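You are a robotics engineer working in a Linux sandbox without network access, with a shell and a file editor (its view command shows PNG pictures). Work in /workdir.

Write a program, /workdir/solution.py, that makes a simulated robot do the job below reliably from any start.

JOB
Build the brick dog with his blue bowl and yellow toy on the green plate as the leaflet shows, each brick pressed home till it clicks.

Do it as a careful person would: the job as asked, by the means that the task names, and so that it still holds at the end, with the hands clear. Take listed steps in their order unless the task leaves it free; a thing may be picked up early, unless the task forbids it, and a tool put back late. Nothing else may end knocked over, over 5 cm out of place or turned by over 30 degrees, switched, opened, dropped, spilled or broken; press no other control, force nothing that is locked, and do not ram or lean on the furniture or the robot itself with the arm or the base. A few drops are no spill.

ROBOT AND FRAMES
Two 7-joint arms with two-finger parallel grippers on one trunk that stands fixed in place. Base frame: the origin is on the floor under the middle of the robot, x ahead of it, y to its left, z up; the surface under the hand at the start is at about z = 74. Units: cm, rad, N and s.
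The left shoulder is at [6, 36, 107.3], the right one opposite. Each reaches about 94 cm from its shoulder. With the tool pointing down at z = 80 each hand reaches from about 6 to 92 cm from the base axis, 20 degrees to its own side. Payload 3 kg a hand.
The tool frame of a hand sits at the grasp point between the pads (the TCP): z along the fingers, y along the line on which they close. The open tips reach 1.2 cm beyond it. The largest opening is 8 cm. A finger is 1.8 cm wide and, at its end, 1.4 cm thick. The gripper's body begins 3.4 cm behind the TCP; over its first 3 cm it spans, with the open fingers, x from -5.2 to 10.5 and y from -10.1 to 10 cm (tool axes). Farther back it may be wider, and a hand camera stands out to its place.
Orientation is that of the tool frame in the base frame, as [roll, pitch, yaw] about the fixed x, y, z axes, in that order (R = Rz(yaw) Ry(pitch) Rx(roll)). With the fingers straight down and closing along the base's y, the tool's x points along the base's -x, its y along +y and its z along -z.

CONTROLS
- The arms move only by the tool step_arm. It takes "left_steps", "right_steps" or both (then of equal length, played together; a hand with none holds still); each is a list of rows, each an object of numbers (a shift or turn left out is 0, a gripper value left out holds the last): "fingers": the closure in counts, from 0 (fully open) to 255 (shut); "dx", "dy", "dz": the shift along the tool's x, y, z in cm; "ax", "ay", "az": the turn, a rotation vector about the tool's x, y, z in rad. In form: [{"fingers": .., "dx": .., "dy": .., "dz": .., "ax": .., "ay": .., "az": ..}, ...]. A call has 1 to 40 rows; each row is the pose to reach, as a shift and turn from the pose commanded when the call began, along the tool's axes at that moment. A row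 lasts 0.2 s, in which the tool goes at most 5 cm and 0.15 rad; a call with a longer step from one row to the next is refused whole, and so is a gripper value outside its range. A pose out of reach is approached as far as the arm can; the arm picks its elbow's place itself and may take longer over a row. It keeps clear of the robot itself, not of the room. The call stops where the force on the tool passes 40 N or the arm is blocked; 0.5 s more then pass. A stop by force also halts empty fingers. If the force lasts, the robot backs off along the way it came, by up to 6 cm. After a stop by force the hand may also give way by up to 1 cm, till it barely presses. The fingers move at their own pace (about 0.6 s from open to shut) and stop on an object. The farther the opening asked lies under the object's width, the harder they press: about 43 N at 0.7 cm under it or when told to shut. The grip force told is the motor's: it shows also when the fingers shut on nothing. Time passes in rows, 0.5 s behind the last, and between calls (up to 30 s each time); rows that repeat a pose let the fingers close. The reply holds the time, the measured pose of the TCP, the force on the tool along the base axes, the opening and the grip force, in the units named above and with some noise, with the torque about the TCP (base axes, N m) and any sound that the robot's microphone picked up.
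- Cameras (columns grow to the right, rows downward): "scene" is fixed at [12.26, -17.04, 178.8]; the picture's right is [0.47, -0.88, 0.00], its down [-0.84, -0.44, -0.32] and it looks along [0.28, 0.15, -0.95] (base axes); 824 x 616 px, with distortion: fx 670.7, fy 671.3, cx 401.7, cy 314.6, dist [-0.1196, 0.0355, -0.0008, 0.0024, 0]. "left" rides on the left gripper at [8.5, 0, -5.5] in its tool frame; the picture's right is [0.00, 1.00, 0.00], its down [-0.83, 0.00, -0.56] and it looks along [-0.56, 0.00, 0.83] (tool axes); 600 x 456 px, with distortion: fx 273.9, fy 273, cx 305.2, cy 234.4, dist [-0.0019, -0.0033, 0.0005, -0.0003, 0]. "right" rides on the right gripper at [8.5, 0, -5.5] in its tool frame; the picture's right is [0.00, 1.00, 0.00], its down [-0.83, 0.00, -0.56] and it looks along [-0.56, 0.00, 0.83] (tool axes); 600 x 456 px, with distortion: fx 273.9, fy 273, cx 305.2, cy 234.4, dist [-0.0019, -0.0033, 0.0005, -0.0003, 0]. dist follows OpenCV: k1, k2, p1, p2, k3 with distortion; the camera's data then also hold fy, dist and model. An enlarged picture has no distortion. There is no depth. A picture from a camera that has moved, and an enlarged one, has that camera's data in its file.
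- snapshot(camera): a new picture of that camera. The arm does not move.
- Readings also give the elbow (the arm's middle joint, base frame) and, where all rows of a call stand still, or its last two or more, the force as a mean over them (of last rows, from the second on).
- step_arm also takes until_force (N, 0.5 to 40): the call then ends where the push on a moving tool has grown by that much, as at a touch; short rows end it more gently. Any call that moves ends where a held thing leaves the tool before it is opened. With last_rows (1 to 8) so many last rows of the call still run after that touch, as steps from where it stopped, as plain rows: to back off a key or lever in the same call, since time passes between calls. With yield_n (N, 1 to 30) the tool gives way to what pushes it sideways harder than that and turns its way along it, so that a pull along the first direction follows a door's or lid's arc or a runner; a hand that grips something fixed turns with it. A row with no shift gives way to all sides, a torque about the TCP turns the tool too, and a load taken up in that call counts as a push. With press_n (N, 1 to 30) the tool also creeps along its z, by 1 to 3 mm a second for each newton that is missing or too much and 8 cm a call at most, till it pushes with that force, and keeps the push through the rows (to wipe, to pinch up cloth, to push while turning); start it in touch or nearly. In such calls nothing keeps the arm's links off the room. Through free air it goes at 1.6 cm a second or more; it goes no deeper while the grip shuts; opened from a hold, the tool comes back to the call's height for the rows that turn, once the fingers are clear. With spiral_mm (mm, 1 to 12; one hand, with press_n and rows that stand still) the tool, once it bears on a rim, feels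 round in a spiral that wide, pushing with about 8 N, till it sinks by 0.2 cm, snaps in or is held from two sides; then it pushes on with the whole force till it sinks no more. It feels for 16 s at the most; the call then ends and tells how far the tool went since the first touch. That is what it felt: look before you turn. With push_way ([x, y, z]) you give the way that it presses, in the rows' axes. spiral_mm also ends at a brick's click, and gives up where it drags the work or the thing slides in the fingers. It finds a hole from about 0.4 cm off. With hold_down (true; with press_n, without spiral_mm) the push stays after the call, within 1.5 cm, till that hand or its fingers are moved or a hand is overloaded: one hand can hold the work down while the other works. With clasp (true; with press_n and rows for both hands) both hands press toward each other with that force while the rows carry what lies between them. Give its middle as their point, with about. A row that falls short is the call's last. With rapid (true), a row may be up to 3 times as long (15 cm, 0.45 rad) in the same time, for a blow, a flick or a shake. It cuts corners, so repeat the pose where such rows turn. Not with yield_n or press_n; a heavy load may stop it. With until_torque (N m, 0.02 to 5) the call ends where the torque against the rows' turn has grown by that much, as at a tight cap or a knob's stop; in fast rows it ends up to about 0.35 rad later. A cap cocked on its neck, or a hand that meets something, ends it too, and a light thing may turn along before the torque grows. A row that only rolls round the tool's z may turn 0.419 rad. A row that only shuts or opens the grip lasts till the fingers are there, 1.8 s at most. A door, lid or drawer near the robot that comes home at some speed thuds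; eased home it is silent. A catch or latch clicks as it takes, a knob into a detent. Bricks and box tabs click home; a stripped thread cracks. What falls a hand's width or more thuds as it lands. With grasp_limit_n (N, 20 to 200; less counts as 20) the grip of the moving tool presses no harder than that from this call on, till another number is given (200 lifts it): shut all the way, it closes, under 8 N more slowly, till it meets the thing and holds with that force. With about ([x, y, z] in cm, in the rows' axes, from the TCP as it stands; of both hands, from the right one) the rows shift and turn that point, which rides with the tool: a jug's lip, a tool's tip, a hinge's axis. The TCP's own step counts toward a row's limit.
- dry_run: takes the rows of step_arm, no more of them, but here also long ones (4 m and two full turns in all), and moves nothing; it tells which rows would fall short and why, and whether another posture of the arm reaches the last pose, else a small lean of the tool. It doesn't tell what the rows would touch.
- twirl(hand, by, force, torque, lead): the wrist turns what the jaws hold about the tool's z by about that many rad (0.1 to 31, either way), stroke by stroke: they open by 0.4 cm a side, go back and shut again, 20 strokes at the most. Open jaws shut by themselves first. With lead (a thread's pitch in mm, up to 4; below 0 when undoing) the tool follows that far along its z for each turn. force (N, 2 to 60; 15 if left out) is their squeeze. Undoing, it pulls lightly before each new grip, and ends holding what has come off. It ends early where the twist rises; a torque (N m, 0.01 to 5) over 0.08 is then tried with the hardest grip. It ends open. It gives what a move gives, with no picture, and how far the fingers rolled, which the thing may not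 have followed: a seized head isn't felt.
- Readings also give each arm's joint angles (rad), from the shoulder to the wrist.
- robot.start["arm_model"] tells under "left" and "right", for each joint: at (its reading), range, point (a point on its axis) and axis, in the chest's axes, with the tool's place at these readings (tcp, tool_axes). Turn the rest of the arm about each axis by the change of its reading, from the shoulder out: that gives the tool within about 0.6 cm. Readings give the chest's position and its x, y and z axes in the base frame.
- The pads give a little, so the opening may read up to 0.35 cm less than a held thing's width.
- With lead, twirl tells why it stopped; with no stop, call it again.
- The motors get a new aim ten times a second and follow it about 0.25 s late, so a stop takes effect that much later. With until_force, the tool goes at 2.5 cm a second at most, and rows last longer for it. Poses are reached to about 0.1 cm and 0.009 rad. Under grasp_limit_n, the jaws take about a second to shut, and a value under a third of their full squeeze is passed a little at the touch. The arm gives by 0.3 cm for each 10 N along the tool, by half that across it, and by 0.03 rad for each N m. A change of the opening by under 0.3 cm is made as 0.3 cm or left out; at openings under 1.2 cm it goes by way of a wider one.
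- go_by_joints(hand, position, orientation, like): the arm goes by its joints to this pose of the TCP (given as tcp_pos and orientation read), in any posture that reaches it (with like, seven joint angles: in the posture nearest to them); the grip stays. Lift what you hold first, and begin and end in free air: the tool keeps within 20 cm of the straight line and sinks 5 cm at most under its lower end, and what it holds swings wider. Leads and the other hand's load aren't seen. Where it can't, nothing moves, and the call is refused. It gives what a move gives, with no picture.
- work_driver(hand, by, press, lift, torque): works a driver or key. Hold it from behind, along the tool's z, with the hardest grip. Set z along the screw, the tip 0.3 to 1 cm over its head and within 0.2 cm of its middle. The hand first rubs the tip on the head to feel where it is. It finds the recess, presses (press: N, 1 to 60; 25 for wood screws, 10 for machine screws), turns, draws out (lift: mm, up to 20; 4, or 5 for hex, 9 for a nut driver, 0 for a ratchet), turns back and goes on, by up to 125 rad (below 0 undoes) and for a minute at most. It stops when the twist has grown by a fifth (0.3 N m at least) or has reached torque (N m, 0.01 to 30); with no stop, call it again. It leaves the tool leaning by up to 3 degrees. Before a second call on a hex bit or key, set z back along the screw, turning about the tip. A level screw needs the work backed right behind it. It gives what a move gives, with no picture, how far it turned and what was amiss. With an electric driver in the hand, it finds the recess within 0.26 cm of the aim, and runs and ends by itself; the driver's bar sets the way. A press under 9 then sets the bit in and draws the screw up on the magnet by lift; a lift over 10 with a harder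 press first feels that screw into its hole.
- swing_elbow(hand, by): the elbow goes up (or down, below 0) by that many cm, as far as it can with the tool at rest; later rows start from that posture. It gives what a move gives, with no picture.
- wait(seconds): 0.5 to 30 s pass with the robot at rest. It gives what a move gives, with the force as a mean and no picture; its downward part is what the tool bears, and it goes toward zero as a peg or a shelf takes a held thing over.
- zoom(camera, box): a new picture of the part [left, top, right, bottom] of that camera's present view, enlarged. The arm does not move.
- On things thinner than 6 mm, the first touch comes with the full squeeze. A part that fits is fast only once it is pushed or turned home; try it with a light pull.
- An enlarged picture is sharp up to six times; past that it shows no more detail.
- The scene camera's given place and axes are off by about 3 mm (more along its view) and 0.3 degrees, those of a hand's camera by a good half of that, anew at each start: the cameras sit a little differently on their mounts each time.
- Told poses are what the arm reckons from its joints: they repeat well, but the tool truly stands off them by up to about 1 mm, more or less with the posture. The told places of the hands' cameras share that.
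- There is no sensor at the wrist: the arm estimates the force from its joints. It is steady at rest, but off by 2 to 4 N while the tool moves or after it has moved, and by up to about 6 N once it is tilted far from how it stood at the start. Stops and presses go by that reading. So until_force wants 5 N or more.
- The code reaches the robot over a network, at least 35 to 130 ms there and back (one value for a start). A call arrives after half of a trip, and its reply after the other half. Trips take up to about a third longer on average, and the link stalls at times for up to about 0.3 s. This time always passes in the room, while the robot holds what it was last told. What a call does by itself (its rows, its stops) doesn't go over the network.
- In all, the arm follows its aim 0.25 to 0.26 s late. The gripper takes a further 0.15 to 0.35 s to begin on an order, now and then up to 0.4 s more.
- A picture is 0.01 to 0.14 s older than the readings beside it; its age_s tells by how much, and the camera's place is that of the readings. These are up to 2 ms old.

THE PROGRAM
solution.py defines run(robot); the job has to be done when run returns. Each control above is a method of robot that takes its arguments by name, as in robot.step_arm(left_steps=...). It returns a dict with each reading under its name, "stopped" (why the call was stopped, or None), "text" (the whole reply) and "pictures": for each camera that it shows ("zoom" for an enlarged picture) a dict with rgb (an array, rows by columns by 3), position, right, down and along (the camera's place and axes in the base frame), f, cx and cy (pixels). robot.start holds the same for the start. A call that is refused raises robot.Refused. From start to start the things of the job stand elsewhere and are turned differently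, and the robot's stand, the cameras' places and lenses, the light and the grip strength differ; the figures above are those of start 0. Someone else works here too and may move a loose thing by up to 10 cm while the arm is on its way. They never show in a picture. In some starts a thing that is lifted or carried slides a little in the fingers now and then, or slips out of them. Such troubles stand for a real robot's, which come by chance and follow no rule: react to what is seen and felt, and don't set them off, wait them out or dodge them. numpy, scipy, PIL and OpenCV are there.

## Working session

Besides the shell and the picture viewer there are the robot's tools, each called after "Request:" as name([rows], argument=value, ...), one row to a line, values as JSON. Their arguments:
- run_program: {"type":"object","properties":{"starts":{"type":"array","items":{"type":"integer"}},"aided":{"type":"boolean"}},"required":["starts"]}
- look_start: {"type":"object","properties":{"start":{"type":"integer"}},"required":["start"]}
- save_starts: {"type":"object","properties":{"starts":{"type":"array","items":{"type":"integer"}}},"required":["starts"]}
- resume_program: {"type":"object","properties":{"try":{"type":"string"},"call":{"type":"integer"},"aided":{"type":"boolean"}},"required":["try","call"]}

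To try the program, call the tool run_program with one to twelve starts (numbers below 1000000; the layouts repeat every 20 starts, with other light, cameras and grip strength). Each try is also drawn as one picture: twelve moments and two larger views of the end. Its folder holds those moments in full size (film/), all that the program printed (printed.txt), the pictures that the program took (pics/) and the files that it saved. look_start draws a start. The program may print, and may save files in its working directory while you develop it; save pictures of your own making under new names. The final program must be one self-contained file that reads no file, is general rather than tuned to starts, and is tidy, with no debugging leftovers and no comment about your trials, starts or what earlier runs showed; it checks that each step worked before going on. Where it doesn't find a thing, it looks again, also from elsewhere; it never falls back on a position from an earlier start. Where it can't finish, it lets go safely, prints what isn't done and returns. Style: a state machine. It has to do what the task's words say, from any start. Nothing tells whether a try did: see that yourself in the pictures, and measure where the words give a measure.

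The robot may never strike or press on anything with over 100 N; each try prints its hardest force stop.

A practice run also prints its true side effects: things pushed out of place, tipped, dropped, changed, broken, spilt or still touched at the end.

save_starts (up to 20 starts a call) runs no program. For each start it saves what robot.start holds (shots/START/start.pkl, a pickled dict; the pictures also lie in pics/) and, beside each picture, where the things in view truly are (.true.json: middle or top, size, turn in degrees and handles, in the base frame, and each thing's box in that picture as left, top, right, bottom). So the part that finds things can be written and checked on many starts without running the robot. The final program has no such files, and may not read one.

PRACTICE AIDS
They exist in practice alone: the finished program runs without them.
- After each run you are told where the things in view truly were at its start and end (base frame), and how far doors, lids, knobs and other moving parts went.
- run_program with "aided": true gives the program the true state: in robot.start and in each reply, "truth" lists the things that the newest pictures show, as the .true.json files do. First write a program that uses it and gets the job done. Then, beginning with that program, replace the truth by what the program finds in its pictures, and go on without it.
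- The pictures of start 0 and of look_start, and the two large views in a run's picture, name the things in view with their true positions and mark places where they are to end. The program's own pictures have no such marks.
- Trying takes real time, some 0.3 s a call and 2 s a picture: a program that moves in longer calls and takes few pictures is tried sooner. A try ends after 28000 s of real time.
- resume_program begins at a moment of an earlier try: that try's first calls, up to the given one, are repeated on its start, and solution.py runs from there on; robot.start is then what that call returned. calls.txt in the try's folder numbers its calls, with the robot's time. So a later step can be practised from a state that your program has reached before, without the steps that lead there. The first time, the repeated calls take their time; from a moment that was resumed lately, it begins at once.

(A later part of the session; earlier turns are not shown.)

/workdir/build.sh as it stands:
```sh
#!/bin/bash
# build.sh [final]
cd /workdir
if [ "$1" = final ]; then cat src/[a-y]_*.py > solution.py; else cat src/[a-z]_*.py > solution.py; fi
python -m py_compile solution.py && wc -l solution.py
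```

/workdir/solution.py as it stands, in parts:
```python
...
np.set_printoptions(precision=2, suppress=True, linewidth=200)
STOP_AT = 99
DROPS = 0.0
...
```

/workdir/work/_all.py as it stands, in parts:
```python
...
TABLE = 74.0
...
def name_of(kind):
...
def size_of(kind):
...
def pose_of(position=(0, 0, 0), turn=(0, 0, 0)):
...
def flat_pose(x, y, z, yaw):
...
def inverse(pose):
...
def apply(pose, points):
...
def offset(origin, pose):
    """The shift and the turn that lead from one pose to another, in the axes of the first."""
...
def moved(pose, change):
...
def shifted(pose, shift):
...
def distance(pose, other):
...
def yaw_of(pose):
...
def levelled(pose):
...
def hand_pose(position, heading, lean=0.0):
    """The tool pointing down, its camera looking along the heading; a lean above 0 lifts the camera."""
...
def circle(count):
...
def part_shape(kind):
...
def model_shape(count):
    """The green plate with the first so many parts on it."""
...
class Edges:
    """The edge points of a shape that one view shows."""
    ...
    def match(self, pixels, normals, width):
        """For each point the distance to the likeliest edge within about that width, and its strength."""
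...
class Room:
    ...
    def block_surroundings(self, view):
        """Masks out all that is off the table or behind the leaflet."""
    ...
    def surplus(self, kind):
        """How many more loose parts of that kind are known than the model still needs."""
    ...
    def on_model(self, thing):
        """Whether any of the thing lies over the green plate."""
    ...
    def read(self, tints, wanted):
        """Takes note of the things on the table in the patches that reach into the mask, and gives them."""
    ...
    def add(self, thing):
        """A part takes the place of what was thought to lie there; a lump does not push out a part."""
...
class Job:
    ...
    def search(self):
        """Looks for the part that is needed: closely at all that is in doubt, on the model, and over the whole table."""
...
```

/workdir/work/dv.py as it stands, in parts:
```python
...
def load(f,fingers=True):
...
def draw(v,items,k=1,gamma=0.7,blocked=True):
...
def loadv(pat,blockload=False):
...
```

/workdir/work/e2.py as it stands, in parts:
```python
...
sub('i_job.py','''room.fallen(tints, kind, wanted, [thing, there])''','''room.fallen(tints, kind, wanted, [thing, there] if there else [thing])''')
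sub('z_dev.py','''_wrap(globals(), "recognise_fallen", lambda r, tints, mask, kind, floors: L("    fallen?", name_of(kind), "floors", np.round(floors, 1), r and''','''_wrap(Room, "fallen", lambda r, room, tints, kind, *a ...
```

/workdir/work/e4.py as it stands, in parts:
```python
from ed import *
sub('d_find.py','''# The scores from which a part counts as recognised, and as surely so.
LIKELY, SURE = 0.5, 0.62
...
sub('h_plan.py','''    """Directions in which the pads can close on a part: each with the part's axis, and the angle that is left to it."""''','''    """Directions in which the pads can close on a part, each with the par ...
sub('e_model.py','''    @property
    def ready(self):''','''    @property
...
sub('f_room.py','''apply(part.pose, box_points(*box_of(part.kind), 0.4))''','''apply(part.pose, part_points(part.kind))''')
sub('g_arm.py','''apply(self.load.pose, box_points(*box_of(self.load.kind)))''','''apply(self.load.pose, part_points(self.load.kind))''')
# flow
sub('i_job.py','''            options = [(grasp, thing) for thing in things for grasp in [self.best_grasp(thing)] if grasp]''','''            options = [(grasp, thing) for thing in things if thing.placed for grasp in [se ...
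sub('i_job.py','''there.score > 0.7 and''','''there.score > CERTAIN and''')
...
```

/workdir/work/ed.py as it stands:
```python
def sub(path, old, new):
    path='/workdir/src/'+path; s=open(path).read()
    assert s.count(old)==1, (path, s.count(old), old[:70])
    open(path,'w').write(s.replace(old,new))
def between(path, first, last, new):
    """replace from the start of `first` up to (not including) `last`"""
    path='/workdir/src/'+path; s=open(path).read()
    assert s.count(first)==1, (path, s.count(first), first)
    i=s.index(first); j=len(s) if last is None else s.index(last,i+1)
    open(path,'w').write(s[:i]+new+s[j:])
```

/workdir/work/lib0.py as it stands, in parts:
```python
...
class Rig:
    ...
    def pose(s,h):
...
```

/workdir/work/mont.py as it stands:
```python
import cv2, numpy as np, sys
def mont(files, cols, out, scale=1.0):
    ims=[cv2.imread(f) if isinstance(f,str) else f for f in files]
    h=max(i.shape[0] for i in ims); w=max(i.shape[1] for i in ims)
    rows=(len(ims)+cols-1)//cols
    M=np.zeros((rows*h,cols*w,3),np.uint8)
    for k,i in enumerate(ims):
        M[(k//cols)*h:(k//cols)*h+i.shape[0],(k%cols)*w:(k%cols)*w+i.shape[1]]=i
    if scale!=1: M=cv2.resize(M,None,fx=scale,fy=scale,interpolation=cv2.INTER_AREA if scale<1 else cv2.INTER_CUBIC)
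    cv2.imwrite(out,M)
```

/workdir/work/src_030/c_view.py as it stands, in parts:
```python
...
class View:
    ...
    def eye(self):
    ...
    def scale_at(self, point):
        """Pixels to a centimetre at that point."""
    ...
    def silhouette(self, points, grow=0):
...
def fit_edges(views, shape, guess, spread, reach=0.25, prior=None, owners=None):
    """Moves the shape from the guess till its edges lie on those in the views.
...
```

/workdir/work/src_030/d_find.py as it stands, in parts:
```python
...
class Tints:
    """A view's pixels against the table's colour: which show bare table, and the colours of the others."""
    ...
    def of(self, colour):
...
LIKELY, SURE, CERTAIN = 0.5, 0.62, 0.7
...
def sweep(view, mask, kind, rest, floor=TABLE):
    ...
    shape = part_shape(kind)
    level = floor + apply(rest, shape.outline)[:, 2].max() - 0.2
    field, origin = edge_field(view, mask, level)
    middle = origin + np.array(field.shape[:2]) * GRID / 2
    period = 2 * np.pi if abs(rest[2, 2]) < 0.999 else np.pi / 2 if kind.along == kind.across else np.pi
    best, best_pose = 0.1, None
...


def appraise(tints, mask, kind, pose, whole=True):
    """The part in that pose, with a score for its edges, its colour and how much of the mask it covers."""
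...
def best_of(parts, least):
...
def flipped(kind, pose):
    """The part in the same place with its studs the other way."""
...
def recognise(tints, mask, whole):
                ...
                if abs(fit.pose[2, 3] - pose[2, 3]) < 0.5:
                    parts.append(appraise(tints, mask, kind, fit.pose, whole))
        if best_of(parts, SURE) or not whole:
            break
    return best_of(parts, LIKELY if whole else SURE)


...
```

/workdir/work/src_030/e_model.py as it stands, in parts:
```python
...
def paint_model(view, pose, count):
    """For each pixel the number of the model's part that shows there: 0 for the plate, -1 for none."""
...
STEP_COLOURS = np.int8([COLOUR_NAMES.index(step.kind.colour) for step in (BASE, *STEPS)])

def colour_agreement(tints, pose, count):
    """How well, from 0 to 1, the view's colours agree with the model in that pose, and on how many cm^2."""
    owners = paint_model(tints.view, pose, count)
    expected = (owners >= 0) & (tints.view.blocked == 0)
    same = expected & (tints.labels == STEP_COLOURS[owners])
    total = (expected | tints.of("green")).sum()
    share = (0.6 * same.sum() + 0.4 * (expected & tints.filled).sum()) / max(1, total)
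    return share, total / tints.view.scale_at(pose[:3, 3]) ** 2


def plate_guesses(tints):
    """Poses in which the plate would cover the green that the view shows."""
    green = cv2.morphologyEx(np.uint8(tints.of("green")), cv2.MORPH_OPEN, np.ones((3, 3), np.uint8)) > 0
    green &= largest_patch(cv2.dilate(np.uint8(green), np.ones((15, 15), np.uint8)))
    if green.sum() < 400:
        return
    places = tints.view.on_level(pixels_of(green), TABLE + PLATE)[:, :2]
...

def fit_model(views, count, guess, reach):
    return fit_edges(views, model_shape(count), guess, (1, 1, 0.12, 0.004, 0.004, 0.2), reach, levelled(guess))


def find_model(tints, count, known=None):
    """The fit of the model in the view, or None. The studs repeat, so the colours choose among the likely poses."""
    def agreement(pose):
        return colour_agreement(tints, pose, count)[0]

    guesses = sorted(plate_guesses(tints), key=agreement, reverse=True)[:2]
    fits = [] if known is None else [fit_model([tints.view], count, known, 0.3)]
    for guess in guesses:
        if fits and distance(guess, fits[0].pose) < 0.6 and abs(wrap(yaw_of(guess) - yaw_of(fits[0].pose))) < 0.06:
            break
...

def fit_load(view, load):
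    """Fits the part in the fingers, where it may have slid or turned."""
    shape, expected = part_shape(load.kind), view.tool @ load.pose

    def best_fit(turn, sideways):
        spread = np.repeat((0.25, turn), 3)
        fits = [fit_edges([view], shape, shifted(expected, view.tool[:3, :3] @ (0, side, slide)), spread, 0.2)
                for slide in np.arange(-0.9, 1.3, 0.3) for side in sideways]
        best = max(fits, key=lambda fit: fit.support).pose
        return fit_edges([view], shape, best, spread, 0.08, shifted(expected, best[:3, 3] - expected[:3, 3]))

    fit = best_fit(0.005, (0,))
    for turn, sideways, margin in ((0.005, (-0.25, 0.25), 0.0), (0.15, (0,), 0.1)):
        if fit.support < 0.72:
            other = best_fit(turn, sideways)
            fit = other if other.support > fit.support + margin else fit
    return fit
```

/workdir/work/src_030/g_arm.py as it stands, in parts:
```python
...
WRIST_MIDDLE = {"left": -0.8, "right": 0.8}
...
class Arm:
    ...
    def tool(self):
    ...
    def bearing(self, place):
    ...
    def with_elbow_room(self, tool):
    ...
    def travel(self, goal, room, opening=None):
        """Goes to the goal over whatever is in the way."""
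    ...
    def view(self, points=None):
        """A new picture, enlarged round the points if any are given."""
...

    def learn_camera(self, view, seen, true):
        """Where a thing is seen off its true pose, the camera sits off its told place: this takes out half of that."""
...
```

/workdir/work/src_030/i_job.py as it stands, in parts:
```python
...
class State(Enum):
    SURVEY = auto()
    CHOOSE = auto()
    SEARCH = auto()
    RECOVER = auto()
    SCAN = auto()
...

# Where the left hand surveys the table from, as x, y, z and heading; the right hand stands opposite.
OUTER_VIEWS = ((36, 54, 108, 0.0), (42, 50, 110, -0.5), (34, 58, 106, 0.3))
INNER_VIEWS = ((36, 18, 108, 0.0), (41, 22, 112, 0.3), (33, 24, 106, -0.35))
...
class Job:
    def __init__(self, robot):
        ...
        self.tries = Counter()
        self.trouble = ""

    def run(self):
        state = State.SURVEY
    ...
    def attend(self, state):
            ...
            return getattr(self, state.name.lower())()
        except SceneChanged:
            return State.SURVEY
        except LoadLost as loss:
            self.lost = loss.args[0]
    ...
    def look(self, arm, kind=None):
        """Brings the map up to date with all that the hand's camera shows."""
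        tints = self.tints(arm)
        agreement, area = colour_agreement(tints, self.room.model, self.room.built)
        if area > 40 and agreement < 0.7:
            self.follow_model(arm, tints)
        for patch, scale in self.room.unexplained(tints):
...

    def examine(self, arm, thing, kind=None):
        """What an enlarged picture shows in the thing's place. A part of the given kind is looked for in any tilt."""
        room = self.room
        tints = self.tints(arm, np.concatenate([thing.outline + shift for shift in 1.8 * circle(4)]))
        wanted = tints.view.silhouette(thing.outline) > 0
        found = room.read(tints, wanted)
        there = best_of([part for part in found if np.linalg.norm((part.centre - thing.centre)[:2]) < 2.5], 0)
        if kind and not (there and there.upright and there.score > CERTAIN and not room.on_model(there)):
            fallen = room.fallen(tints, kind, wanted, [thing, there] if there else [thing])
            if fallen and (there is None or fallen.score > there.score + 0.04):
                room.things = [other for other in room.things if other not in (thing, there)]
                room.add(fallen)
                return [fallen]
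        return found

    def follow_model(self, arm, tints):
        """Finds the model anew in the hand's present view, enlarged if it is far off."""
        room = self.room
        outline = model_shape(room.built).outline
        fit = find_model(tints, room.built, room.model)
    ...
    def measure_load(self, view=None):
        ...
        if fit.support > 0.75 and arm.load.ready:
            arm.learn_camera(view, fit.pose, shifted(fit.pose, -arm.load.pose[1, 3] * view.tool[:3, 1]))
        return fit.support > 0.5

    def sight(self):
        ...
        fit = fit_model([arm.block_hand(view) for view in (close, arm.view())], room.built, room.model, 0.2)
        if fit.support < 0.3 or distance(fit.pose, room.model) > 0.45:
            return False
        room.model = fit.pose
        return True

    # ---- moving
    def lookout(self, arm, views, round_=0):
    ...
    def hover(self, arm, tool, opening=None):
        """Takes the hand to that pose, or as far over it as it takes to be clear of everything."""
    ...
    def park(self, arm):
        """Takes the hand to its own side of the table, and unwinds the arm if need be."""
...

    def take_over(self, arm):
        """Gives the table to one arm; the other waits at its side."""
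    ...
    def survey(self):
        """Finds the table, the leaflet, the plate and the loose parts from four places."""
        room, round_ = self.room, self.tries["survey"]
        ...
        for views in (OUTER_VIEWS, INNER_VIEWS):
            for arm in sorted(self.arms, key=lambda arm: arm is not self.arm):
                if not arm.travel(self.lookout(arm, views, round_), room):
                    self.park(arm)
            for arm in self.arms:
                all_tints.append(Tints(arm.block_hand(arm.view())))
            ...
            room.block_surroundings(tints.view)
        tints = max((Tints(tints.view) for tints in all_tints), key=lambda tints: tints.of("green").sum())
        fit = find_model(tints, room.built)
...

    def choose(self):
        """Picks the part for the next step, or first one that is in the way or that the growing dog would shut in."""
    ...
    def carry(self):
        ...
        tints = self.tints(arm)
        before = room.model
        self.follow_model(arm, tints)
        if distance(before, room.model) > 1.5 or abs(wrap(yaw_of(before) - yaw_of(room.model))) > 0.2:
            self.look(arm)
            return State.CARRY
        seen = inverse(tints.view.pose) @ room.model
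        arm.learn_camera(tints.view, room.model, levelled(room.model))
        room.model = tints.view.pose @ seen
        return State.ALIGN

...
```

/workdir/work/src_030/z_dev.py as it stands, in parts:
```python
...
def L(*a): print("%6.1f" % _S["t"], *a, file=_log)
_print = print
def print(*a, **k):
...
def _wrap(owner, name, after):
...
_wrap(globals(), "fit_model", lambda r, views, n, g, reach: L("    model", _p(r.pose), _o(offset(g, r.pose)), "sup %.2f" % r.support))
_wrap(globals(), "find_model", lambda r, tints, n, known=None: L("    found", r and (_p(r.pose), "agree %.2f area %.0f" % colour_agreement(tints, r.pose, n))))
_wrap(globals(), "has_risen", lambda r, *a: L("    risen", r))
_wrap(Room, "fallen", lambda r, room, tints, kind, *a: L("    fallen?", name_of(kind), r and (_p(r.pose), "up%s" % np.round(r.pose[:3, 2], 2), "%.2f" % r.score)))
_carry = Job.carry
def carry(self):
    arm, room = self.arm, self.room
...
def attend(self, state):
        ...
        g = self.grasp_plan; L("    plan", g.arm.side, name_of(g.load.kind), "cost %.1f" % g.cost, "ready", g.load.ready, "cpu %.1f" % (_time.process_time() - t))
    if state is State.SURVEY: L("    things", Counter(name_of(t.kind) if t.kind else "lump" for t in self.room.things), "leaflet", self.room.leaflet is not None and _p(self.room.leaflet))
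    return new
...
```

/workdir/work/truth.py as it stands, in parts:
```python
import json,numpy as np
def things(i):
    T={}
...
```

View /workdir/work/m0.png

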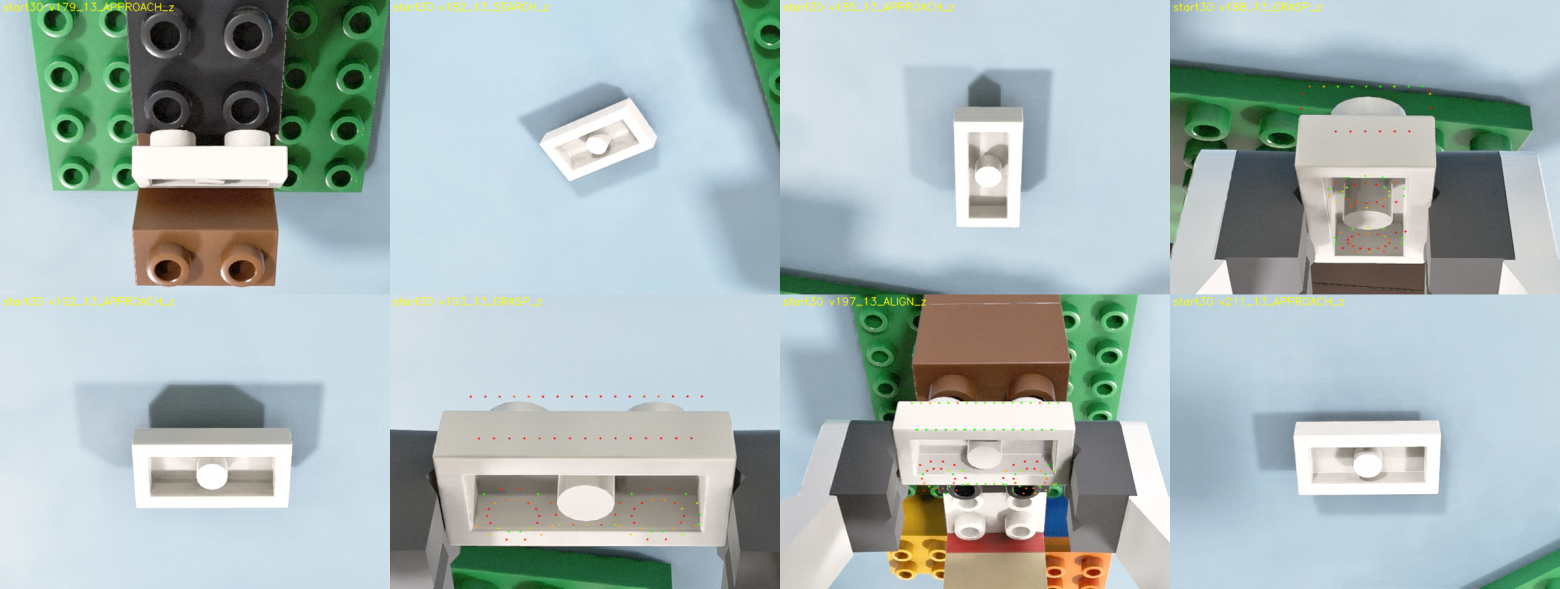

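```bash
cd /workdir/work && cat > e6.py <<'EOF'
from ed import *
# --- model fit
between('e_model.py','def fit_model(','def find_model(','''def fit_model(views, count, guess, reach):
    """Fits the model near the guess. Its edges are easily taken for each other, so a poor fit is tried from all sides."""
    def fit_from(start):
        return fit_edges(views, model_shape(count), start, (1, 1, 0.12, 0.004, 0.004, 0.2), reach, levelled(guess))

    fit = fit_from(guess)
    if 0 < fit.support < 0.62:
        other = max((fit_from(shifted(levelled(guess), 0.6 * spoke)) for spoke in circle(8)), key=lambda fit: fit.support)
        fit = other if other.support > fit.support + 0.05 else fit
    return fit


''')
between('e_model.py','def colour_agreement(','def plate_guesses(','''def colour_agreement(tints, pose, count):
    """How well, from 0 to 1, the view's colours agree with the model in that pose."""
    owners = paint_model(tints.view, pose, count)
    expected = (owners >= 0) & (tints.view.blocked == 0)
    same = expected & (tints.labels == STEP_COLOURS[owners])
    return (0.6 * same.sum() + 0.4 * (expected & tints.filled).sum()) / max(1, (expected | tints.of("green")).sum())


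def has_moved(tints, pose, count):
    """Whether the view shows bare table where the model should be, or green where it should not."""
    expected, green = (paint_model(tints.view, pose, count) >= 0) & (tints.view.blocked == 0), tints.of("green")
    amiss = (expected & tints.bare | green & ~expected).sum()
    return amiss > max(0.3 * (expected | green).sum(), 20 * tints.view.scale_at(pose[:3, 3]) ** 2)


''')
sub('e_model.py','return colour_agreement(tints, pose, count)[0]','return colour_agreement(tints, pose, count)')
between('e_model.py','def fit_load(',None,'''def fit_load(view, load):
    """Fits the part in the fingers, where it may have slid or turned, or be the other way up than it seemed."""
    shape, held = part_shape(load.kind), view.tool @ load.pose

    def best_fit(expected, turn, sideways):
        spread = np.repeat((0.25, turn), 3)
        fits = [fit_edges([view], shape, shifted(expected, view.tool[:3, :3] @ (0, side, slide)), spread, 0.2)
                for slide in np.arange(-0.9, 1.3, 0.3) for side in sideways]
        best = max(fits, key=lambda fit: fit.support).pose
        return fit_edges([view], shape, best, spread, 0.08, shifted(expected, best[:3, 3] - expected[:3, 3]))

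    fit = best_fit(held, 0.005, (0,))
    for *way, margin in ((held, 0.005, (-0.25, 0.25), 0.0), (held, 0.15, (0,), 0.1), (flipped(load.kind, held), 0.005, (0,), 0.15)):
        if fit.support < 0.72:
            other = best_fit(*way)
            fit = other if other.support > fit.support + margin else fit
    return fit


''')
# --- recognition
sub('d_find.py','''    level = floor + apply(rest, shape.outline)[:, 2].max() - 0.2
''','''    level = floor + apply(rest, shape.outline)[:, 2].max() - 0.2
    if level > view.eye[2] - 3:
        return 0.0, None
''')
sub('d_find.py','''                    parts.append(appraise(tints, mask, kind, fit.pose, whole))
        if best_of(parts, SURE) or not whole:
''','''                    parts.append(appraise(tints, mask, kind, fit.pose, whole))
                    parts[-1].score -= 0.04 * (not parts[-1].upright)
        if best_of(parts, 0.8) or not whole:
''')
# --- camera
between('g_arm.py','    def learn_camera(',None,'''    def learn_camera(self, seen, true, share=0.5):
        """Where a thing is seen off its true pose, the camera sits off its place: this takes out a share of that.

        Gives the pose in which the thing is seen now.
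        """
        before, camera = self.mount, self.tool @ self.mount
        self.mount = moved(before, share * offset(camera, true @ inverse(seen) @ camera))
        if self.load:
            self.load = self.load._replace(pose=self.mount @ inverse(before) @ self.load.pose)
        return self.tool @ self.mount @ inverse(camera) @ seen


''')
J='i_job.py'
sub(J,'''            arm.learn_camera(view, fit.pose, shifted(fit.pose, -arm.load.pose[1, 3] * view.tool[:3, 1]))
''','''            arm.learn_camera(fit.pose, shifted(fit.pose, -arm.load.pose[1, 3] * view.tool[:3, 1]))
            view.pose = view.tool @ arm.mount
''')
sub(J,'''        tints = self.tints(arm)
        before = room.model
        self.follow_model(arm, tints)
''','''        before = room.model
        self.follow_model(arm, self.tints(arm))
''')
sub(J,'''        seen = inverse(tints.view.pose) @ room.model
        arm.learn_camera(tints.view, room.model, levelled(room.model))
        room.model = tints.view.pose @ seen
''','''        room.model = arm.learn_camera(room.model, levelled(room.model))
''')
sub(J,'''    SURVEY = auto()
''','''    SURVEY = auto()
    CALIBRATE = auto()
    TAKE_STOCK = auto()
''')
sub(J,'''        agreement, area = colour_agreement(tints, self.room.model, self.room.built)
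        if area > 40 and agreement < 0.7:
''','''        if self.tries["survey"] < 2 and has_moved(tints, self.room.model, self.room.built):
''')
between(J,'    def examine(','    def follow_model(','''    def examine(self, arm, thing, kind=None):
        """What an enlarged picture shows in the thing's place. A part of the given kind is looked for in any tilt."""
        room = self.room
        margin = 1.8 + (max(0, size_of(kind).max() - np.ptp(thing.outline, axis=0).max()) if kind and not thing.placed else 0)
        tints = self.tints(arm, np.concatenate([thing.outline + shift for shift in margin * circle(4)]))
        wanted = tints.view.silhouette(thing.outline) > 0
        found = room.read(tints, wanted)
        there = best_of([part for part in found if np.linalg.norm((part.centre - thing.centre)[:2]) < 2.5], 0)
        plain = there and there.upright and there.score > CERTAIN and not room.on_model(there)
        if kind and not (plain and (there.kind == kind or room.surplus(there.kind) <= 0)):
            suspects = [thing, *(part for part in found if part is there or part.score < CERTAIN)]
            fallen = room.fallen(tints, kind, wanted, suspects)
            if fallen and (there is None or fallen.score > there.score + 0.04):
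                room.things = [other for other in room.things if other not in suspects]
                room.add(fallen)
                return [fallen]
        return found

''')
sub(J,'''        if fit.support < 0.3 or distance(fit.pose, room.model) > 0.45:
            return False
        room.model = fit.pose
        return True
''','''        if fit.support < 0.45:
            return False
        before, room.model = room.model, fit.pose
        return distance(before, room.model) < 0.45

    def sight_model(self, arm, heading):
        """The model's pose as the hand's camera sees it from close by, looking along the heading."""
        room, way = self.room, np.array([np.cos(heading), np.sin(heading), 0])
        places = [hand_pose(room.model[:3, 3] - back * way + [0, 0, 10 + back / 2], heading) for back in (2, 7, 12)]
        self.take_over(arm)
        self.hover(arm, arm.with_elbow_room(min(places, key=arm.strain)))
        self.follow_model(arm, self.tints(arm))
        return room.model
''')
between(J,'''        tints = max((Tints(tints.view) for tints in all_tints)''','    def choose(','''        by_green = sorted((Tints(tints.view) for tints in all_tints), key=lambda tints: -tints.of("green").sum())
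        fit = find_model(by_green[0], room.built) or find_model(by_green[1], room.built)
        if fit is None or room.leaflet is None and round_ < 2:
            return State.SURVEY
        room.model = fit.pose
        return State.TAKE_STOCK if self.calibrated else State.CALIBRATE

    def calibrate(self):
        """Finds how the cameras sit: from opposite sides the plate is seen off its place by as much either way."""
        room, builder = self.room, self.builder()
        other = next(arm for arm in self.arms if arm is not builder)
        middle = builder.bearing(room.model[:3, 3]) + WRIST_MIDDLE[builder.side]
        first, second = (self.sight_model(builder, middle + turn) for turn in (np.pi / 2, -np.pi / 2))
        place = (first + second)[:2, 3] / 2
        builder.learn_camera(second, flat_pose(*place, TABLE, yaw_of(second)), 1.0 if distance(first, second) < 2 else 0.0)
        third = self.sight_model(other, other.bearing(room.model[:3, 3]))
        agreed = distance(first, second) < 2 and distance(second, third) < 2
        room.model = other.learn_camera(third, flat_pose(*place, TABLE, yaw_of(third)), 1.0 if agreed else 0.0)
        self.calibrated = agreed or self.tries["survey"] > 1
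        return State.TAKE_STOCK if self.calibrated else State.SURVEY

    def take_stock(self):
        """Finds the loose parts."""
        for views in (INNER_VIEWS, OUTER_VIEWS):
            self.stand_at(views, self.tries["survey"] - 1)
            for arm in self.arms:
                self.look(arm)
        return State.CARRY if self.arm and self.arm.load else State.CHOOSE

''')
sub(J,'''        """Finds the table, the leaflet, the plate and the loose parts from four places."""''','''        """Finds the table, the leaflet and the plate from four places."""''')
sub(J,'''            for arm in sorted(self.arms, key=lambda arm: arm is not self.arm):
                if not arm.travel(self.lookout(arm, views, round_), room):
                    self.park(arm)
''','''            self.stand_at(views, round_)
''')
sub(J,'''    def take_over(self, arm):''','''    def stand_at(self, views, round_):
        for arm in sorted(self.arms, key=lambda arm: arm is not self.arm):
            if arm.wound_up or not arm.travel(self.lookout(arm, views, round_), self.room):
                self.park(arm)

    def take_over(self, arm):''')
sub(J,'''        self.trouble = ""

''','''        self.calibrated, self.trouble = False, ""

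''')
sub(J,'''        except SceneChanged:
            return State.SURVEY
''','''        except (SceneChanged, *UNREADABLE):
            return State.DONE if state is State.GIVE_UP else State.SURVEY
''')
sub(J,'''# Where the left hand surveys''','''# What the reckoning raises when a picture holds nothing that it can work with.
UNREADABLE = (ValueError, IndexError, ZeroDivisionError, cv2.error)
# Where the left hand surveys''')
sub('z_dev.py','''"agree %.2f area %.0f" % colour_agreement''','''"agree %.2f" % colour_agreement''')
sub('z_dev.py','''    if state is State.SURVEY: L("    things"''','''    if state is State.TAKE_STOCK: L("    things"''')
sub('z_dev.py','''_carry = Job.carry
''','''_wrap(globals(), "has_moved", lambda r, *a: r and L("    MOVED"))
def _loud(name):
    f = getattr(Job, name)
    def g(self):
        try: return f(self)
        except UNREADABLE:
            L("UNREADABLE", _tb.format_exc()); _print("UNREADABLE"); raise
    setattr(Job, name, g)
for _s in State:
    if _s is not State.DONE: _loud(_s.name.lower())
_carry = Job.carry
''')
EOF
python e6.py && cd .. && ./build.sh && sed -n 1,74p src/c_view.py
```

```text
2339 solution.py
# ---------------------------------------------------------------- pictures

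class View:
    """A picture without distortion, with the pose of its camera and a mask of what is not to be used."""

    def __init__(self, picture, pose):
        rgb = np.ascontiguousarray(picture["rgb"])
        self.focal, self.middle = float(picture["f"]), np.array([picture["cx"], picture["cy"]], float)
        if picture.get("dist") is not None:
            ideal = np.array([[self.focal, 0, self.middle[0]], [0, self.focal, self.middle[1]], [0, 0, 1]])
            lens = ideal.copy()
            lens[1, 1] = picture.get("fy", self.focal)
            maps = cv2.initUndistortRectifyMap(lens, np.asarray(picture["dist"], float), None, ideal,
                                               rgb.shape[1::-1], cv2.CV_32FC1)
            rgb = cv2.remap(rgb, *maps, cv2.INTER_LINEAR, borderMode=cv2.BORDER_REPLICATE)
        self.rgb, self.pose = rgb, pose
        self.size = np.array(rgb.shape[1::-1])
        self.blocked = np.zeros(rgb.shape[:2], np.uint8)
        # Shapes, each with its pose, that may stand in front of what is looked for.
        self.covers = []
        self.smooth = cv2.GaussianBlur(rgb.astype(np.float32), (0, 0), 0.9)

    @property
    def eye(self):
        return self.pose[:3, 3]

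    def project(self, points):
        local = apply(inverse(self.pose), points)
        return self.middle + self.focal * local[..., :2] / np.maximum(local[..., 2:], 0.5)

    def on_level(self, pixels, z):
        """Where the rays through these pixels meet a level plane."""
        flat = (np.asarray(pixels, float) - self.middle) / self.focal
        rays = np.concatenate([flat, np.ones_like(flat[..., :1])], -1) @ self.pose[:3, :3].T
        return self.eye + rays * (z - self.eye[2]) / np.minimum(rays[..., 2:], -0.02)

    def scale_at(self, point):
        """Pixels to a centimetre at that point."""
        return self.focal / max(1.0, self.depths(point))

    def silhouette(self, points, grow=0):
        mask = np.zeros_like(self.blocked)
        hull = cv2.convexHull(np.clip(self.project(points), -60000, 60000).astype(np.float32))
        hull = np.round(hull * 8).astype(np.int32)
        cv2.fillConvexPoly(mask, hull, 1, shift=3)
        if grow:
            cv2.polylines(mask, [hull], True, 1, 2 * grow + 1, shift=3)
        return mask

    def depths(self, points):
        return apply(inverse(self.pose), points)[..., 2]

    def silhouette_ahead(self, corners, grow=0):
        """The silhouette of a convex body that may reach behind the camera."""
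        depths = self.depths(corners) - 4.0
        ahead, behind = depths > 0, depths <= 0
        shares = depths[ahead, None] / (depths[ahead, None] - depths[behind])
        cuts = corners[ahead, None] + shares[..., None] * (corners[behind] - corners[ahead, None])
        points = np.concatenate([corners[ahead], cuts.reshape(-1, 3)])
        return self.silhouette(points, grow) if len(points) > 2 else np.zeros_like(self.blocked)

    def block(self, points, grow=2):
        self.blocked |= self.silhouette(points, grow)

    def shows(self, pixels, margin=3):
        inside = ((pixels >= margin) & (pixels < self.size - 1 - margin)).all(-1)
        columns, rows = np.moveaxis(np.clip(np.round(pixels), 0, self.size - 1).astype(int), -1, 0)
        return inside & (self.blocked[rows, columns] == 0)

    def shows_whole(self, mask):
        """Whether next to nothing of the patch can be cut off."""
        wider = cv2.dilate(np.pad(np.uint8(mask), 4), np.ones((7, 7), np.uint8))
        return self.shows(pixels_of(wider > cv2.erode(wider, None)) - 4, 0).mean() > 0.9
```

```bash
cd /workdir/work && cat > t36.py <<'EOF'
from dv import *
import re,time
for f in sorted(glob.glob('/workdir/runs/030_start*/log.txt')+glob.glob('/workdir/runs/016_start*/log.txt')):
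    L=open(f).read().split('\n'); run=f.split('/')[-2]; last=-1
    for i,l in enumerate(L):
        if re.match(r' *[\d.]+ PRESS',l) and 'model' in L[i-1] and float(L[i-1].split('sup')[1])<.62:
            n=int(re.search(r'v(\d+)',L[i-2]).group(1))
            a,b=loadv('%s/v%03d_'%(run,n-1),True),loadv('%s/v%03d_'%(run,n),True); R=b.room
            if R.built==last: continue
            last=R.built; t=time.time()
            fit=fit_model([a,b],R.built,R.model,.2)
            print(run,R.built,n,L[i-1].split('sup')[1],'->','%.2f'%fit.support,offset(R.model,fit.pose)[:3].round(2),'%.1fs'%(time.time()-t))
for n in (188,193,197):
    v=loadv('030_start30/v%03d_'%n); f=fit_load(v,v.load); print(n,f.support,(inverse(v.tool)@f.pose)[:3,2:].T)
for n in (185,192,211):
    v=loadv('030_start30/v%03d_'%n,True); R=v.room; R.block_surroundings(v); t=Tints(v,v.d['tint']); R.things=[]
    print([(name_of(p.kind),round(p.score,2),p.upright) for p in R.read(t,t.filled) if p.kind])
EOF
python t36.py
```

```text
016_start13 5 131  0.49 -> 0.49 [-0.    0.02  0.  ] 0.6s
016_start15 3 62  0.46 -> 0.46 [-0.02  0.04  0.01] 0.4s
016_start18 0 39  0.52 -> 0.80 [-0.04  0.13  0.1 ] 0.0s
016_start18 5 83  0.47 -> 0.47 [0.04 0.07 0.  ] 0.5s
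016_start19 6 94  0.54 -> 0.54 [-0.03 -0.05  0.02] 0.5s
016_start19 13 158  0.52 -> 0.52 [-0.09 -0.02 -0.05] 0.7s
016_start19 14 175  0.53 -> 0.53 [0.06 0.02 0.01] 0.8s
016_start5 0 40  0.54 -> 0.53 [0.02 0.11 0.07] 0.3s
016_start8 6 96  0.51 -> 0.72 [ 0.01 -0.14 -0.04] 0.1s
030_start26 4 77  0.39 -> 0.86 [ 0.45  0.04 -0.01] 0.5s
030_start26 14 198  0.51 -> 0.54 [-0.09  0.03 -0.09] 0.8s
030_start30 13 164  0.32 -> 0.80 [-0.58  0.01 -0.01] 0.7s
030_start31 14 155  0.35 -> 0.46 [-0.67 -0.21 -0.05] 0.8s
030_start35 0 37  0.48 -> 0.48 [ 0.01  0.03 -0.07] 0.4s
030_start38 3 66  0.50 -> 0.50 [-0.02  0.03  0.  ] 0.4s
030_start39 6 82  0.56 -> 0.56 [ 0.01 -0.01 -0.02] 0.5s
188 0.8560337831708159 [[ 0.248  0.     0.969]
 [-0.122 -0.023  0.404]]
193 0.9017879131317748 [[-0.     0.     1.   ]
 [ 0.152 -0.026  0.276]]
197 0.9048698424369036 [[ 0.     0.003  1.   ]
 [ 0.264 -0.013  0.385]]
[('white 1x2 plate', np.float64(0.91), np.False_)]
[('white 1x2 plate', np.float64(0.89), np.False_)]
[('white 1x2 plate', np.float64(0.93), np.False_)]
```

```bash
cd /workdir/work && time (timeout 560 python t15.py 030_start33 030_start38 030_start29 | tail -12)
```

```text
start38 v012_0_SURVEY_z yellow 2x2 brick 0.64 True [44.  6.] beige two-by-three brick sc 33
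176 1 [0.632 0.716 0.877]
real	2m1.845s
user	2m2.066s
sys	0m0.372s
```

```bash
cd /workdir/work && cat > t37.py <<'EOF'
from dv import *
ims=[]
for a_ in sys.argv[1:]:
    run,n=a_.split(':'); n=int(n)
    a,b=loadv('%s/v%03d_'%(run,n-1),True),loadv('%s/v%03d_'%(run,n),True); R=b.room
    fit=fit_model([a,b],R.built,R.model,.2); sh=model_shape(R.built)
    print(a_,'both %.2f'%fit.support,['%.2f'%fit_model([v],R.built,R.model,.2).support for v in (a,b)])
    rng=np.random.default_rng(0); out=[]
    for k in range(60):
        g=moved(levelled(R.model),rng.normal(size=6)*[.4,.4,.2,0,0,.02])
        f=fit_edges([a,b],sh,g,(1,1,.12,.004,.004,.2),.2,levelled(R.model)); out.append(f)
    best=max(out,key=lambda f:f.support); print('   best %.2f'%best.support,offset(R.model,best.pose).round(3),'n',sum(f.support>best.support-.03 for f in out), 'z %.2f'%R.model[2,3], 'view way',(inverse(R.model)@b.pose)[:3,2].round(2))
    ims+=[draw(b,[(sh,fit.pose)])]
mont(ims,3,'m0.png',.85)
EOF
python t37.py 030_start38:66 030_start39:82 030_start35:37 030_start26:198 030_start31:155 016_start19:158
```

```text
030_start38:66 both 0.50 ['0.59', '0.49']
   best 0.87 [-0.198  0.017  0.014  0.001  0.001  0.003] n 5 z 74.01 view way [ 0.    0.57 -0.82]
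030_start39:82 both 0.56 ['0.94', '0.56']
   best 0.92 [ 0.195 -0.01  -0.013 -0.     0.001  0.   ] n 5 z 74.00 view way [-0.56  0.   -0.83]
030_start35:37 both 0.48 ['0.93', '0.47']
   best 0.87 [ 0.199  0.041 -0.066  0.     0.002  0.003] n 3 z 73.95 view way [-0.56  0.   -0.83]
030_start26:198 both 0.54 ['0.93', '0.46']
   best 0.81 [-0.223  0.041 -0.004  0.     0.002  0.002] n 5 z 74.00 view way [ 0.56  0.   -0.83]
030_start31:155 both 0.46 ['0.52', '0.46']
   best 0.82 [-0.707 -0.     0.028 -0.001 -0.001 -0.   ] n 2 z 74.00 view way [ 0.57  0.   -0.82]
016_start19:158 both 0.52 ['0.80', '0.52']
   best 0.79 [-0.228 -0.023  0.022  0.     0.001  0.001] n 5 z 74.00 view way [-0.56  0.   -0.83]
```

```bash
cd /workdir/work && cat > e7.py <<'EOF'
from ed import *
between('e_model.py','def fit_model(','def find_model(','''def fit_model(views, count, guess, reach):
    """Fits the model near the guess. The studs' rims are easily taken for each other, so a poor fit is slid about."""
    def fit_from(start, reach):
        return fit_edges(views, model_shape(count), start, (1, 1, 0.12, 0.004, 0.004, 0.2), reach, levelled(guess))

    fits = [fit_from(guess, reach)]
    if 0 < fits[0].support < 0.75:
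        edges = Edges(views[-1], model_shape(count), fits[0].pose, most=250)
        starts = [fits[0].pose @ pose_of((x, y, 0)) for x, y in product(np.linspace(-0.8, 0.8, 17), repeat=2)]
        fits += [fit_from(start, 0.08) for start in sorted(starts, key=lambda start: -edges.agreement(start).mean())[:3]]
    return max(fits, key=lambda fit: fit.support)


''')
EOF
python e7.py && python t36.py | head -16
```

```text
016_start13 5 131  0.49 -> 0.89 [-0.19  0.02  0.02] 0.3s
016_start15 3 62  0.46 -> 0.86 [ 0.01 -0.17 -0.03] 0.3s
016_start18 0 39  0.52 -> 0.80 [-0.04  0.13  0.1 ] 0.0s
016_start18 5 83  0.47 -> 0.80 [-0.    0.17  0.03] 0.3s
016_start19 6 94  0.54 -> 0.81 [-0.2  -0.06  0.05] 0.3s
016_start19 13 158  0.52 -> 0.79 [-0.23 -0.02  0.02] 0.4s
016_start19 14 175  0.53 -> 0.87 [0.25 0.02 0.05] 0.4s
016_start5 0 40  0.54 -> 0.82 [ 0.28  0.13 -0.03] 0.2s
016_start8 6 96  0.51 -> 0.72 [ 0.01 -0.14 -0.04] 0.3s
030_start26 4 77  0.39 -> 0.86 [ 0.45  0.04 -0.01] 0.3s
030_start26 14 198  0.51 -> 0.81 [-0.22  0.04 -0.  ] 0.4s
030_start30 13 164  0.32 -> 0.80 [-0.58  0.01 -0.01] 0.4s
030_start31 14 155  0.35 -> 0.82 [-0.71  0.    0.03] 0.4s
030_start35 0 37  0.48 -> 0.86 [ 0.2   0.04 -0.07] 0.2s
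030_start38 3 66  0.50 -> 0.87 [-0.2   0.02  0.01] 0.3s
030_start39 6 82  0.56 -> 0.92 [ 0.2  -0.01 -0.01] 0.3s
```

```bash
cd /workdir; grep -h -B4 " PRESS" runs/030_start*/log.txt | grep " load " | awk '{for(i=1;i<NF;i++) if($i=="sup") print $(i+1)}' | sort -n | head -20 | tr '\n' ' '; ./build.sh && sed -i 's/^STOP_AT = 99/STOP_AT = 1/' solution.py
```

```text
0.68 0.69 0.69 0.70 0.70 0.73 0.73 0.75 0.76 0.76 0.77 0.77 0.78 0.78 0.79 0.79 0.79 0.80 0.80 0.81 2340 solution.py
```

Request:
run_program(starts=[36,31])

```text
start 36: the program ran to its end; ended at 99 s after 70 calls; force stops 0; side effects: none; picture: runs/031_start36/film.png
truly, at the start (base frame, cm): green base plate middle [49.5, -18.6, 74.5], turned -25.0 degrees; white two-by-two brick middle [71.7, -33.6, 75.2], turned 149.0 degrees; white two-by-two brick middle [76.1, -41.1, 75.2], turned -148.0 degrees; blue two-by-two brick middle [54.5, -32.3, 75.2], turned -153.0 degrees; yellow two-by-two brick middle [68.0, -11.8, 75.2], turned 3.0 degrees; brown two-by-eight building plate middle [73.0, -21.0, 74.5], turned -148.0 degrees; orange two-by-two building plate middle [49.1, -0.5, 74.5], turned 150.0 degrees; brown two-by-four brick middle [44.4, -37.3, 75.2], turned 166.0 degrees; white two-by-two brick middle [47.3, -49.9, 75.2], turned 76.0 degrees; brown two-by-two brick middle [47.2, 30.7, 75.2], turned 85.0 degrees; black two-by-two building plate middle [53.2, 6.4, 74.5], turned -16.0 degrees; red two-by-two building plate middle [63.7, -41.2, 74.5], turned 11.0 degrees; brown one-by-two brick middle [55.7, 11.2, 75.2], turned -13.0 degrees; beige two-by-three brick middle [58.7, -2.9, 75.2], turned -1.0 degrees; white one-by-two building plate middle [72.3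, -4.3, 74.5], turned 33.0 degrees; black one-by-two building plate middle [70.0, 15.1, 74.5], turned 28.0 degrees
truly, at the end (base frame, cm): green base plate middle [49.5, -18.6, 74.5], turned -25.0 degrees; white two-by-two brick middle [55.3, -21.4, 75.8], turned 65.0 degrees; white two-by-two brick middle [76.1, -41.1, 75.2], turned -148.0 degrees; blue two-by-two brick middle [54.5, -32.3, 75.2], turned -153.0 degrees; yellow two-by-two brick middle [68.0, -11.8, 75.2], turned 3.0 degrees; brown two-by-eight building plate middle [73.0, -21.0, 74.5], turned -148.0 degrees; orange two-by-two building plate middle [49.1, -0.5, 74.5], turned 150.0 degrees; brown two-by-four brick middle [44.4, -37.3, 75.2], turned 166.0 degrees; white two-by-two brick middle [47.3, -49.9, 75.2], turned 76.0 degrees; brown two-by-two brick middle [47.2, 30.7, 75.2], turned 85.0 degrees; black two-by-two building plate middle [53.2, 6.4, 74.5], turned -16.0 degrees; red two-by-two building plate middle [63.7, -41.2, 74.5], turned 11.0 degrees; brown one-by-two brick middle [55.7, 11.2, 75.2], turned -13.0 degrees; beige two-by-three brick middle [58.7, -2.9, 75.2], turned -1.0 degrees; white one-by-two building plate middle [72.3, -4.3, 74.5], turned 33.0 degrees; black one-by-two building plate middle [70.0, 15.1, 74.5], turned 28.0 degrees

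start 31: the program ran to its end; ended at 91 s after 70 calls; force stops 0; side effects: none; picture: runs/031_start31/film.png
truly, at the start (base frame, cm): green base plate middle [41.9, -31.3, 74.5], turned -175.0 degrees; white two-by-two brick middle [51.0, -1.4, 75.2], turned -18.0 degrees; white two-by-two brick middle [27.8, -33.1, 75.2], turned -45.0 degrees; blue two-by-two brick middle [57.7, -33.1, 75.2], turned -35.0 degrees; yellow two-by-two brick middle [28.9, -0.4, 75.2], turned -51.0 degrees; brown two-by-eight building plate middle [41.8, -47.7, 74.5], turned 169.0 degrees; orange two-by-two building plate middle [35.7, 30.3, 74.5], turned -38.0 degrees; brown two-by-four brick middle [47.7, -18.0, 75.2], turned 162.0 degrees; white two-by-two brick middle [40.6, -3.3, 75.2], turned -120.0 degrees; brown two-by-two brick middle [58.4, -0.7, 75.2], turned -92.0 degrees; black two-by-two building plate middle [31.6, 6.1, 74.5], turned -171.0 degrees; red two-by-two building plate middle [54.8, -46.7, 74.5], turned -169.0 degrees; brown one-by-two brick middle [36.5, 16.7, 75.2], turned 96.0 degrees; beige two-by-three brick middle [46.3, 14.9, 75.2], turned -52.0 degrees; white one-by-two building plate middle [37.1, -19.5, 74.5], turned 169.0 degrees; black one-by-two building plate middle [41.0, 2.7, 74.5], turned 141.0 degrees
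truly, at the end (base frame, cm): green base plate middle [41.9, -31.4, 74.5], turned -175.0 degrees; white two-by-two brick middle [51.0, -1.4, 75.2], turned -18.0 degrees; white two-by-two brick middle [27.8, -33.1, 75.2], turned -45.0 degrees; blue two-by-two brick middle [57.7, -33.1, 75.2], turned -35.0 degrees; yellow two-by-two brick middle [28.9, -0.4, 75.2], turned -51.0 degrees; brown two-by-eight building plate middle [41.8, -47.7, 74.5], turned 169.0 degrees; orange two-by-two building plate middle [35.7, 30.3, 74.5], turned -38.0 degrees; brown two-by-four brick middle [47.7, -18.0, 75.2], turned 162.0 degrees; white two-by-two brick middle [35.5, -31.9, 75.8], turned -175.0 degrees; brown two-by-two brick middle [58.4, -0.7, 75.2], turned -92.0 degrees; red two-by-two building plate middle [54.8, -46.7, 74.5], turned -169.0 degrees; beige two-by-three brick middle [46.3, 14.9, 75.2], turned -52.0 degrees; white one-by-two building plate middle [37.1, -19.5, 74.5], turned 169.0 degrees; brown two-by-two brick middle [49.5, 27.1, 75.2], turned 156.0 degrees; black one-by-two brick middle [52.5, -7.8, 75.2], turned 151.0 degrees; leaflet middle [76.2, -24.6, 87.3], turned -94.0 degrees
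```

```bash
cd /workdir/work && for s in 36 31; do grep -E "found|mount|^ *[0-9.]+ [A-Z_]+ |things|FALSE" ../runs/031_start$s/log.txt | head -26 | cut -c1-200; echo; done; grep " + " ../runs/031_start36/log.txt | head -24 | cut -c8-80
```

```text
   0.0 SURVEY 0 white 2x2 brick
  12.2     found ('[49.13 -18.58 73.93 y154.9]', 'agree 0.98')
  12.2 CALIBRATE 0 white 2x2 brick
  21.8     found ('[49.51 -18.29 73.89 y154.6]', 'agree 0.81')
  28.4     found ('[49.44 -18.96 73.94 y154.5]', 'agree 0.93')
  28.4     mount [ 8.57  0.27 -5.52] [-468. -469. 1519.]
  36.5     found ('[49.19 -18.43 73.92 y154.8]', 'agree 0.98')
  36.5     mount [ 8.26  0.04 -5.48] [-468. -467. 1518.]
  36.5 TAKE_STOCK 0 white 2x2 brick
  62.9     things Counter({'white 2x2 brick': 3, 'brown 2x2 brick': 2, 'orange 2x2 plate': 1, 'brown 1x2 brick': 1, 'beige 2x3 brick': 1, 'brown 2x4 brick': 1, 'blue 2x2 brick': 1, 'red 2x2 plate': 1,
  62.9 CHOOSE 0 white 2x2 brick
  62.9 APPROACH 0 white 2x2 brick
  69.5 GRASP 0 white 2x2 brick
  79.8     mount [ 8.57  0.19 -5.52] [-468. -469. 1519.]
  79.8 CARRY 0 white 2x2 brick
  83.0     found ('[49.84 -18.72 73.59 y154.6]', 'agree 0.99')
  83.0     mount [ 8.58  0.19 -5.72] [-468. -469. 1519.]
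  83.0 ALIGN 0 white 2x2 brick
  83.0     mount [ 8.58  0.15 -5.72] [-468. -469. 1519.]
  86.7     mount [ 8.58  0.13 -5.72] [-468. -469. 1519.]
  86.7 PRESS 0 white 2x2 brick
  98.7 VERIFY 0 white 2x2 brick
  98.7 PRINT 1 of 17: the white 2x2 brick is home.
  98.7     found ('[49.78 -18.84 73.78 y154.4]', 'agree 0.99')

   0.0 SURVEY 0 white 2x2 brick
  11.9     found ('[41.45 -31.56 73.99 y-174.9]', 'agree 0.99')
  11.9 CALIBRATE 0 white 2x2 brick
  20.4     found ('[42.36 -31.45 73.94 y5.1]', 'agree 0.87')
  27.6     found ('[41.53 -31.19 73.95 y5.2]', 'agree 0.99')
  27.6     mount [ 8.15  0.11 -5.43] [-467. -469. 1521.]
  36.7     found ('[41.42 -31.24 73.89 y5.1]', 'agree 0.99')
  36.7     found ('[41.44 -31.22 73.94 y5.0]', 'agree 0.99')
  36.7     mount [ 8.33  0.37 -5.41] [-470. -470. 1521.]
  36.7 TAKE_STOCK 0 white 2x2 brick
  61.0     things Counter({'white 2x2 brick': 3, 'brown 2x2 brick': 2, 'yellow 2x2 brick': 1, 'black 2x2 plate': 1, 'orange 2x2 plate': 1, 'white 1x2 plate': 1, 'brown 1x2 brick': 1, 'beige 2x3 brick'
  61.0 CHOOSE 0 white 2x2 brick
  61.0 APPROACH 0 white 2x2 brick
  65.7 GRASP 0 white 2x2 brick
  73.4     mount [ 8.33  0.22 -5.41] [-470. -470. 1521.]
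  73.4 CARRY 0 white 2x2 brick
  76.2     found ('[41.79 -31.54 73.99 y4.8]', 'agree 0.97')
  76.2     mount [ 8.34  0.21 -5.42] [-471. -470. 1521.]
  76.2 ALIGN 0 white 2x2 brick
  76.2     mount [ 8.34  0.14 -5.42] [-471. -470. 1521.]
  79.7     mount [ 8.34  0.1  -5.42] [-471. -470. 1521.]
  79.7 PRESS 0 white 2x2 brick
  90.8 VERIFY 0 white 2x2 brick
  90.8 PRINT 1 of 17: the white 2x2 brick is home.
  90.8     found ('[41.77 -31.47 74.01 y4.0]', 'agree 0.96')

    + brown 2x2 brick [46.61 7.28 73.97 y4.7] 0.87  
    + brown 2x2 brick [47.17 30.74 73.98 y84.7] 0.86  
    + orange 2x2 plate [49.07 -0.50 73.99 y60.2] 0.89  
    + black 2x2 plate [53.16 6.36 73.99 y73.9] 0.78  
    + lump [5.24 6.08] [54.53 -32.04 74.00 y0.0] 0.00  
    + brown 1x2 brick [55.66 11.18 73.99 y76.9] 0.82  
    + beige 2x3 brick [58.66 -2.88 74.00 y178.7] 0.91  
    + lump [3.09 2.47] [63.95 -39.38 74.00 y0.0] 0.00  
    + lump [3.6  5.39] [67.07 -12.60 74.00 y0.0] 0.00  
    + lump [9.32 7.04] [71.52 -21.82 74.00 y0.0] 0.00  
    + white 2x2 brick [76.01 -40.96 74.00 y31.7] 0.88  
    + white 2x2 brick [71.62 -33.53 73.99 y58.9] 0.90  
    + black 1x2 brick [69.93 29.02 73.99 y-1.7] 0.76  
    + lump [2.45 1.39] [72.24 -3.31 74.00 y0.0] 0.00  
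    + brown 2x4 brick [44.55 -37.06 73.91 y165.2] 0.81  
    + white 2x2 brick [47.41 -49.57 73.96 y76.1] 0.87  
    + blue 2x2 brick [54.48 -32.07 73.97 y26.7] 0.84  
    + red 2x2 plate [63.63 -41.00 73.98 y11.1] 0.85  
    + yellow 2x2 brick [67.86 -11.85 73.97 y3.7] 0.83  
    + brown 2x8 plate [72.94 -21.00 73.86 y31.5] 0.90  
    + black 1x2 plate [69.76 14.65 74.00 y117.1] 0.77  
    + black 1x2 brick [69.76 28.27 74.00 y-2.1] 0.74  
    + white 1x2 plate [72.03 -4.52 73.99 y122.5] 0.91  
    + lump [4.09 1.68] [88.13 51.77 74.00 y0.0] 0.00  
```

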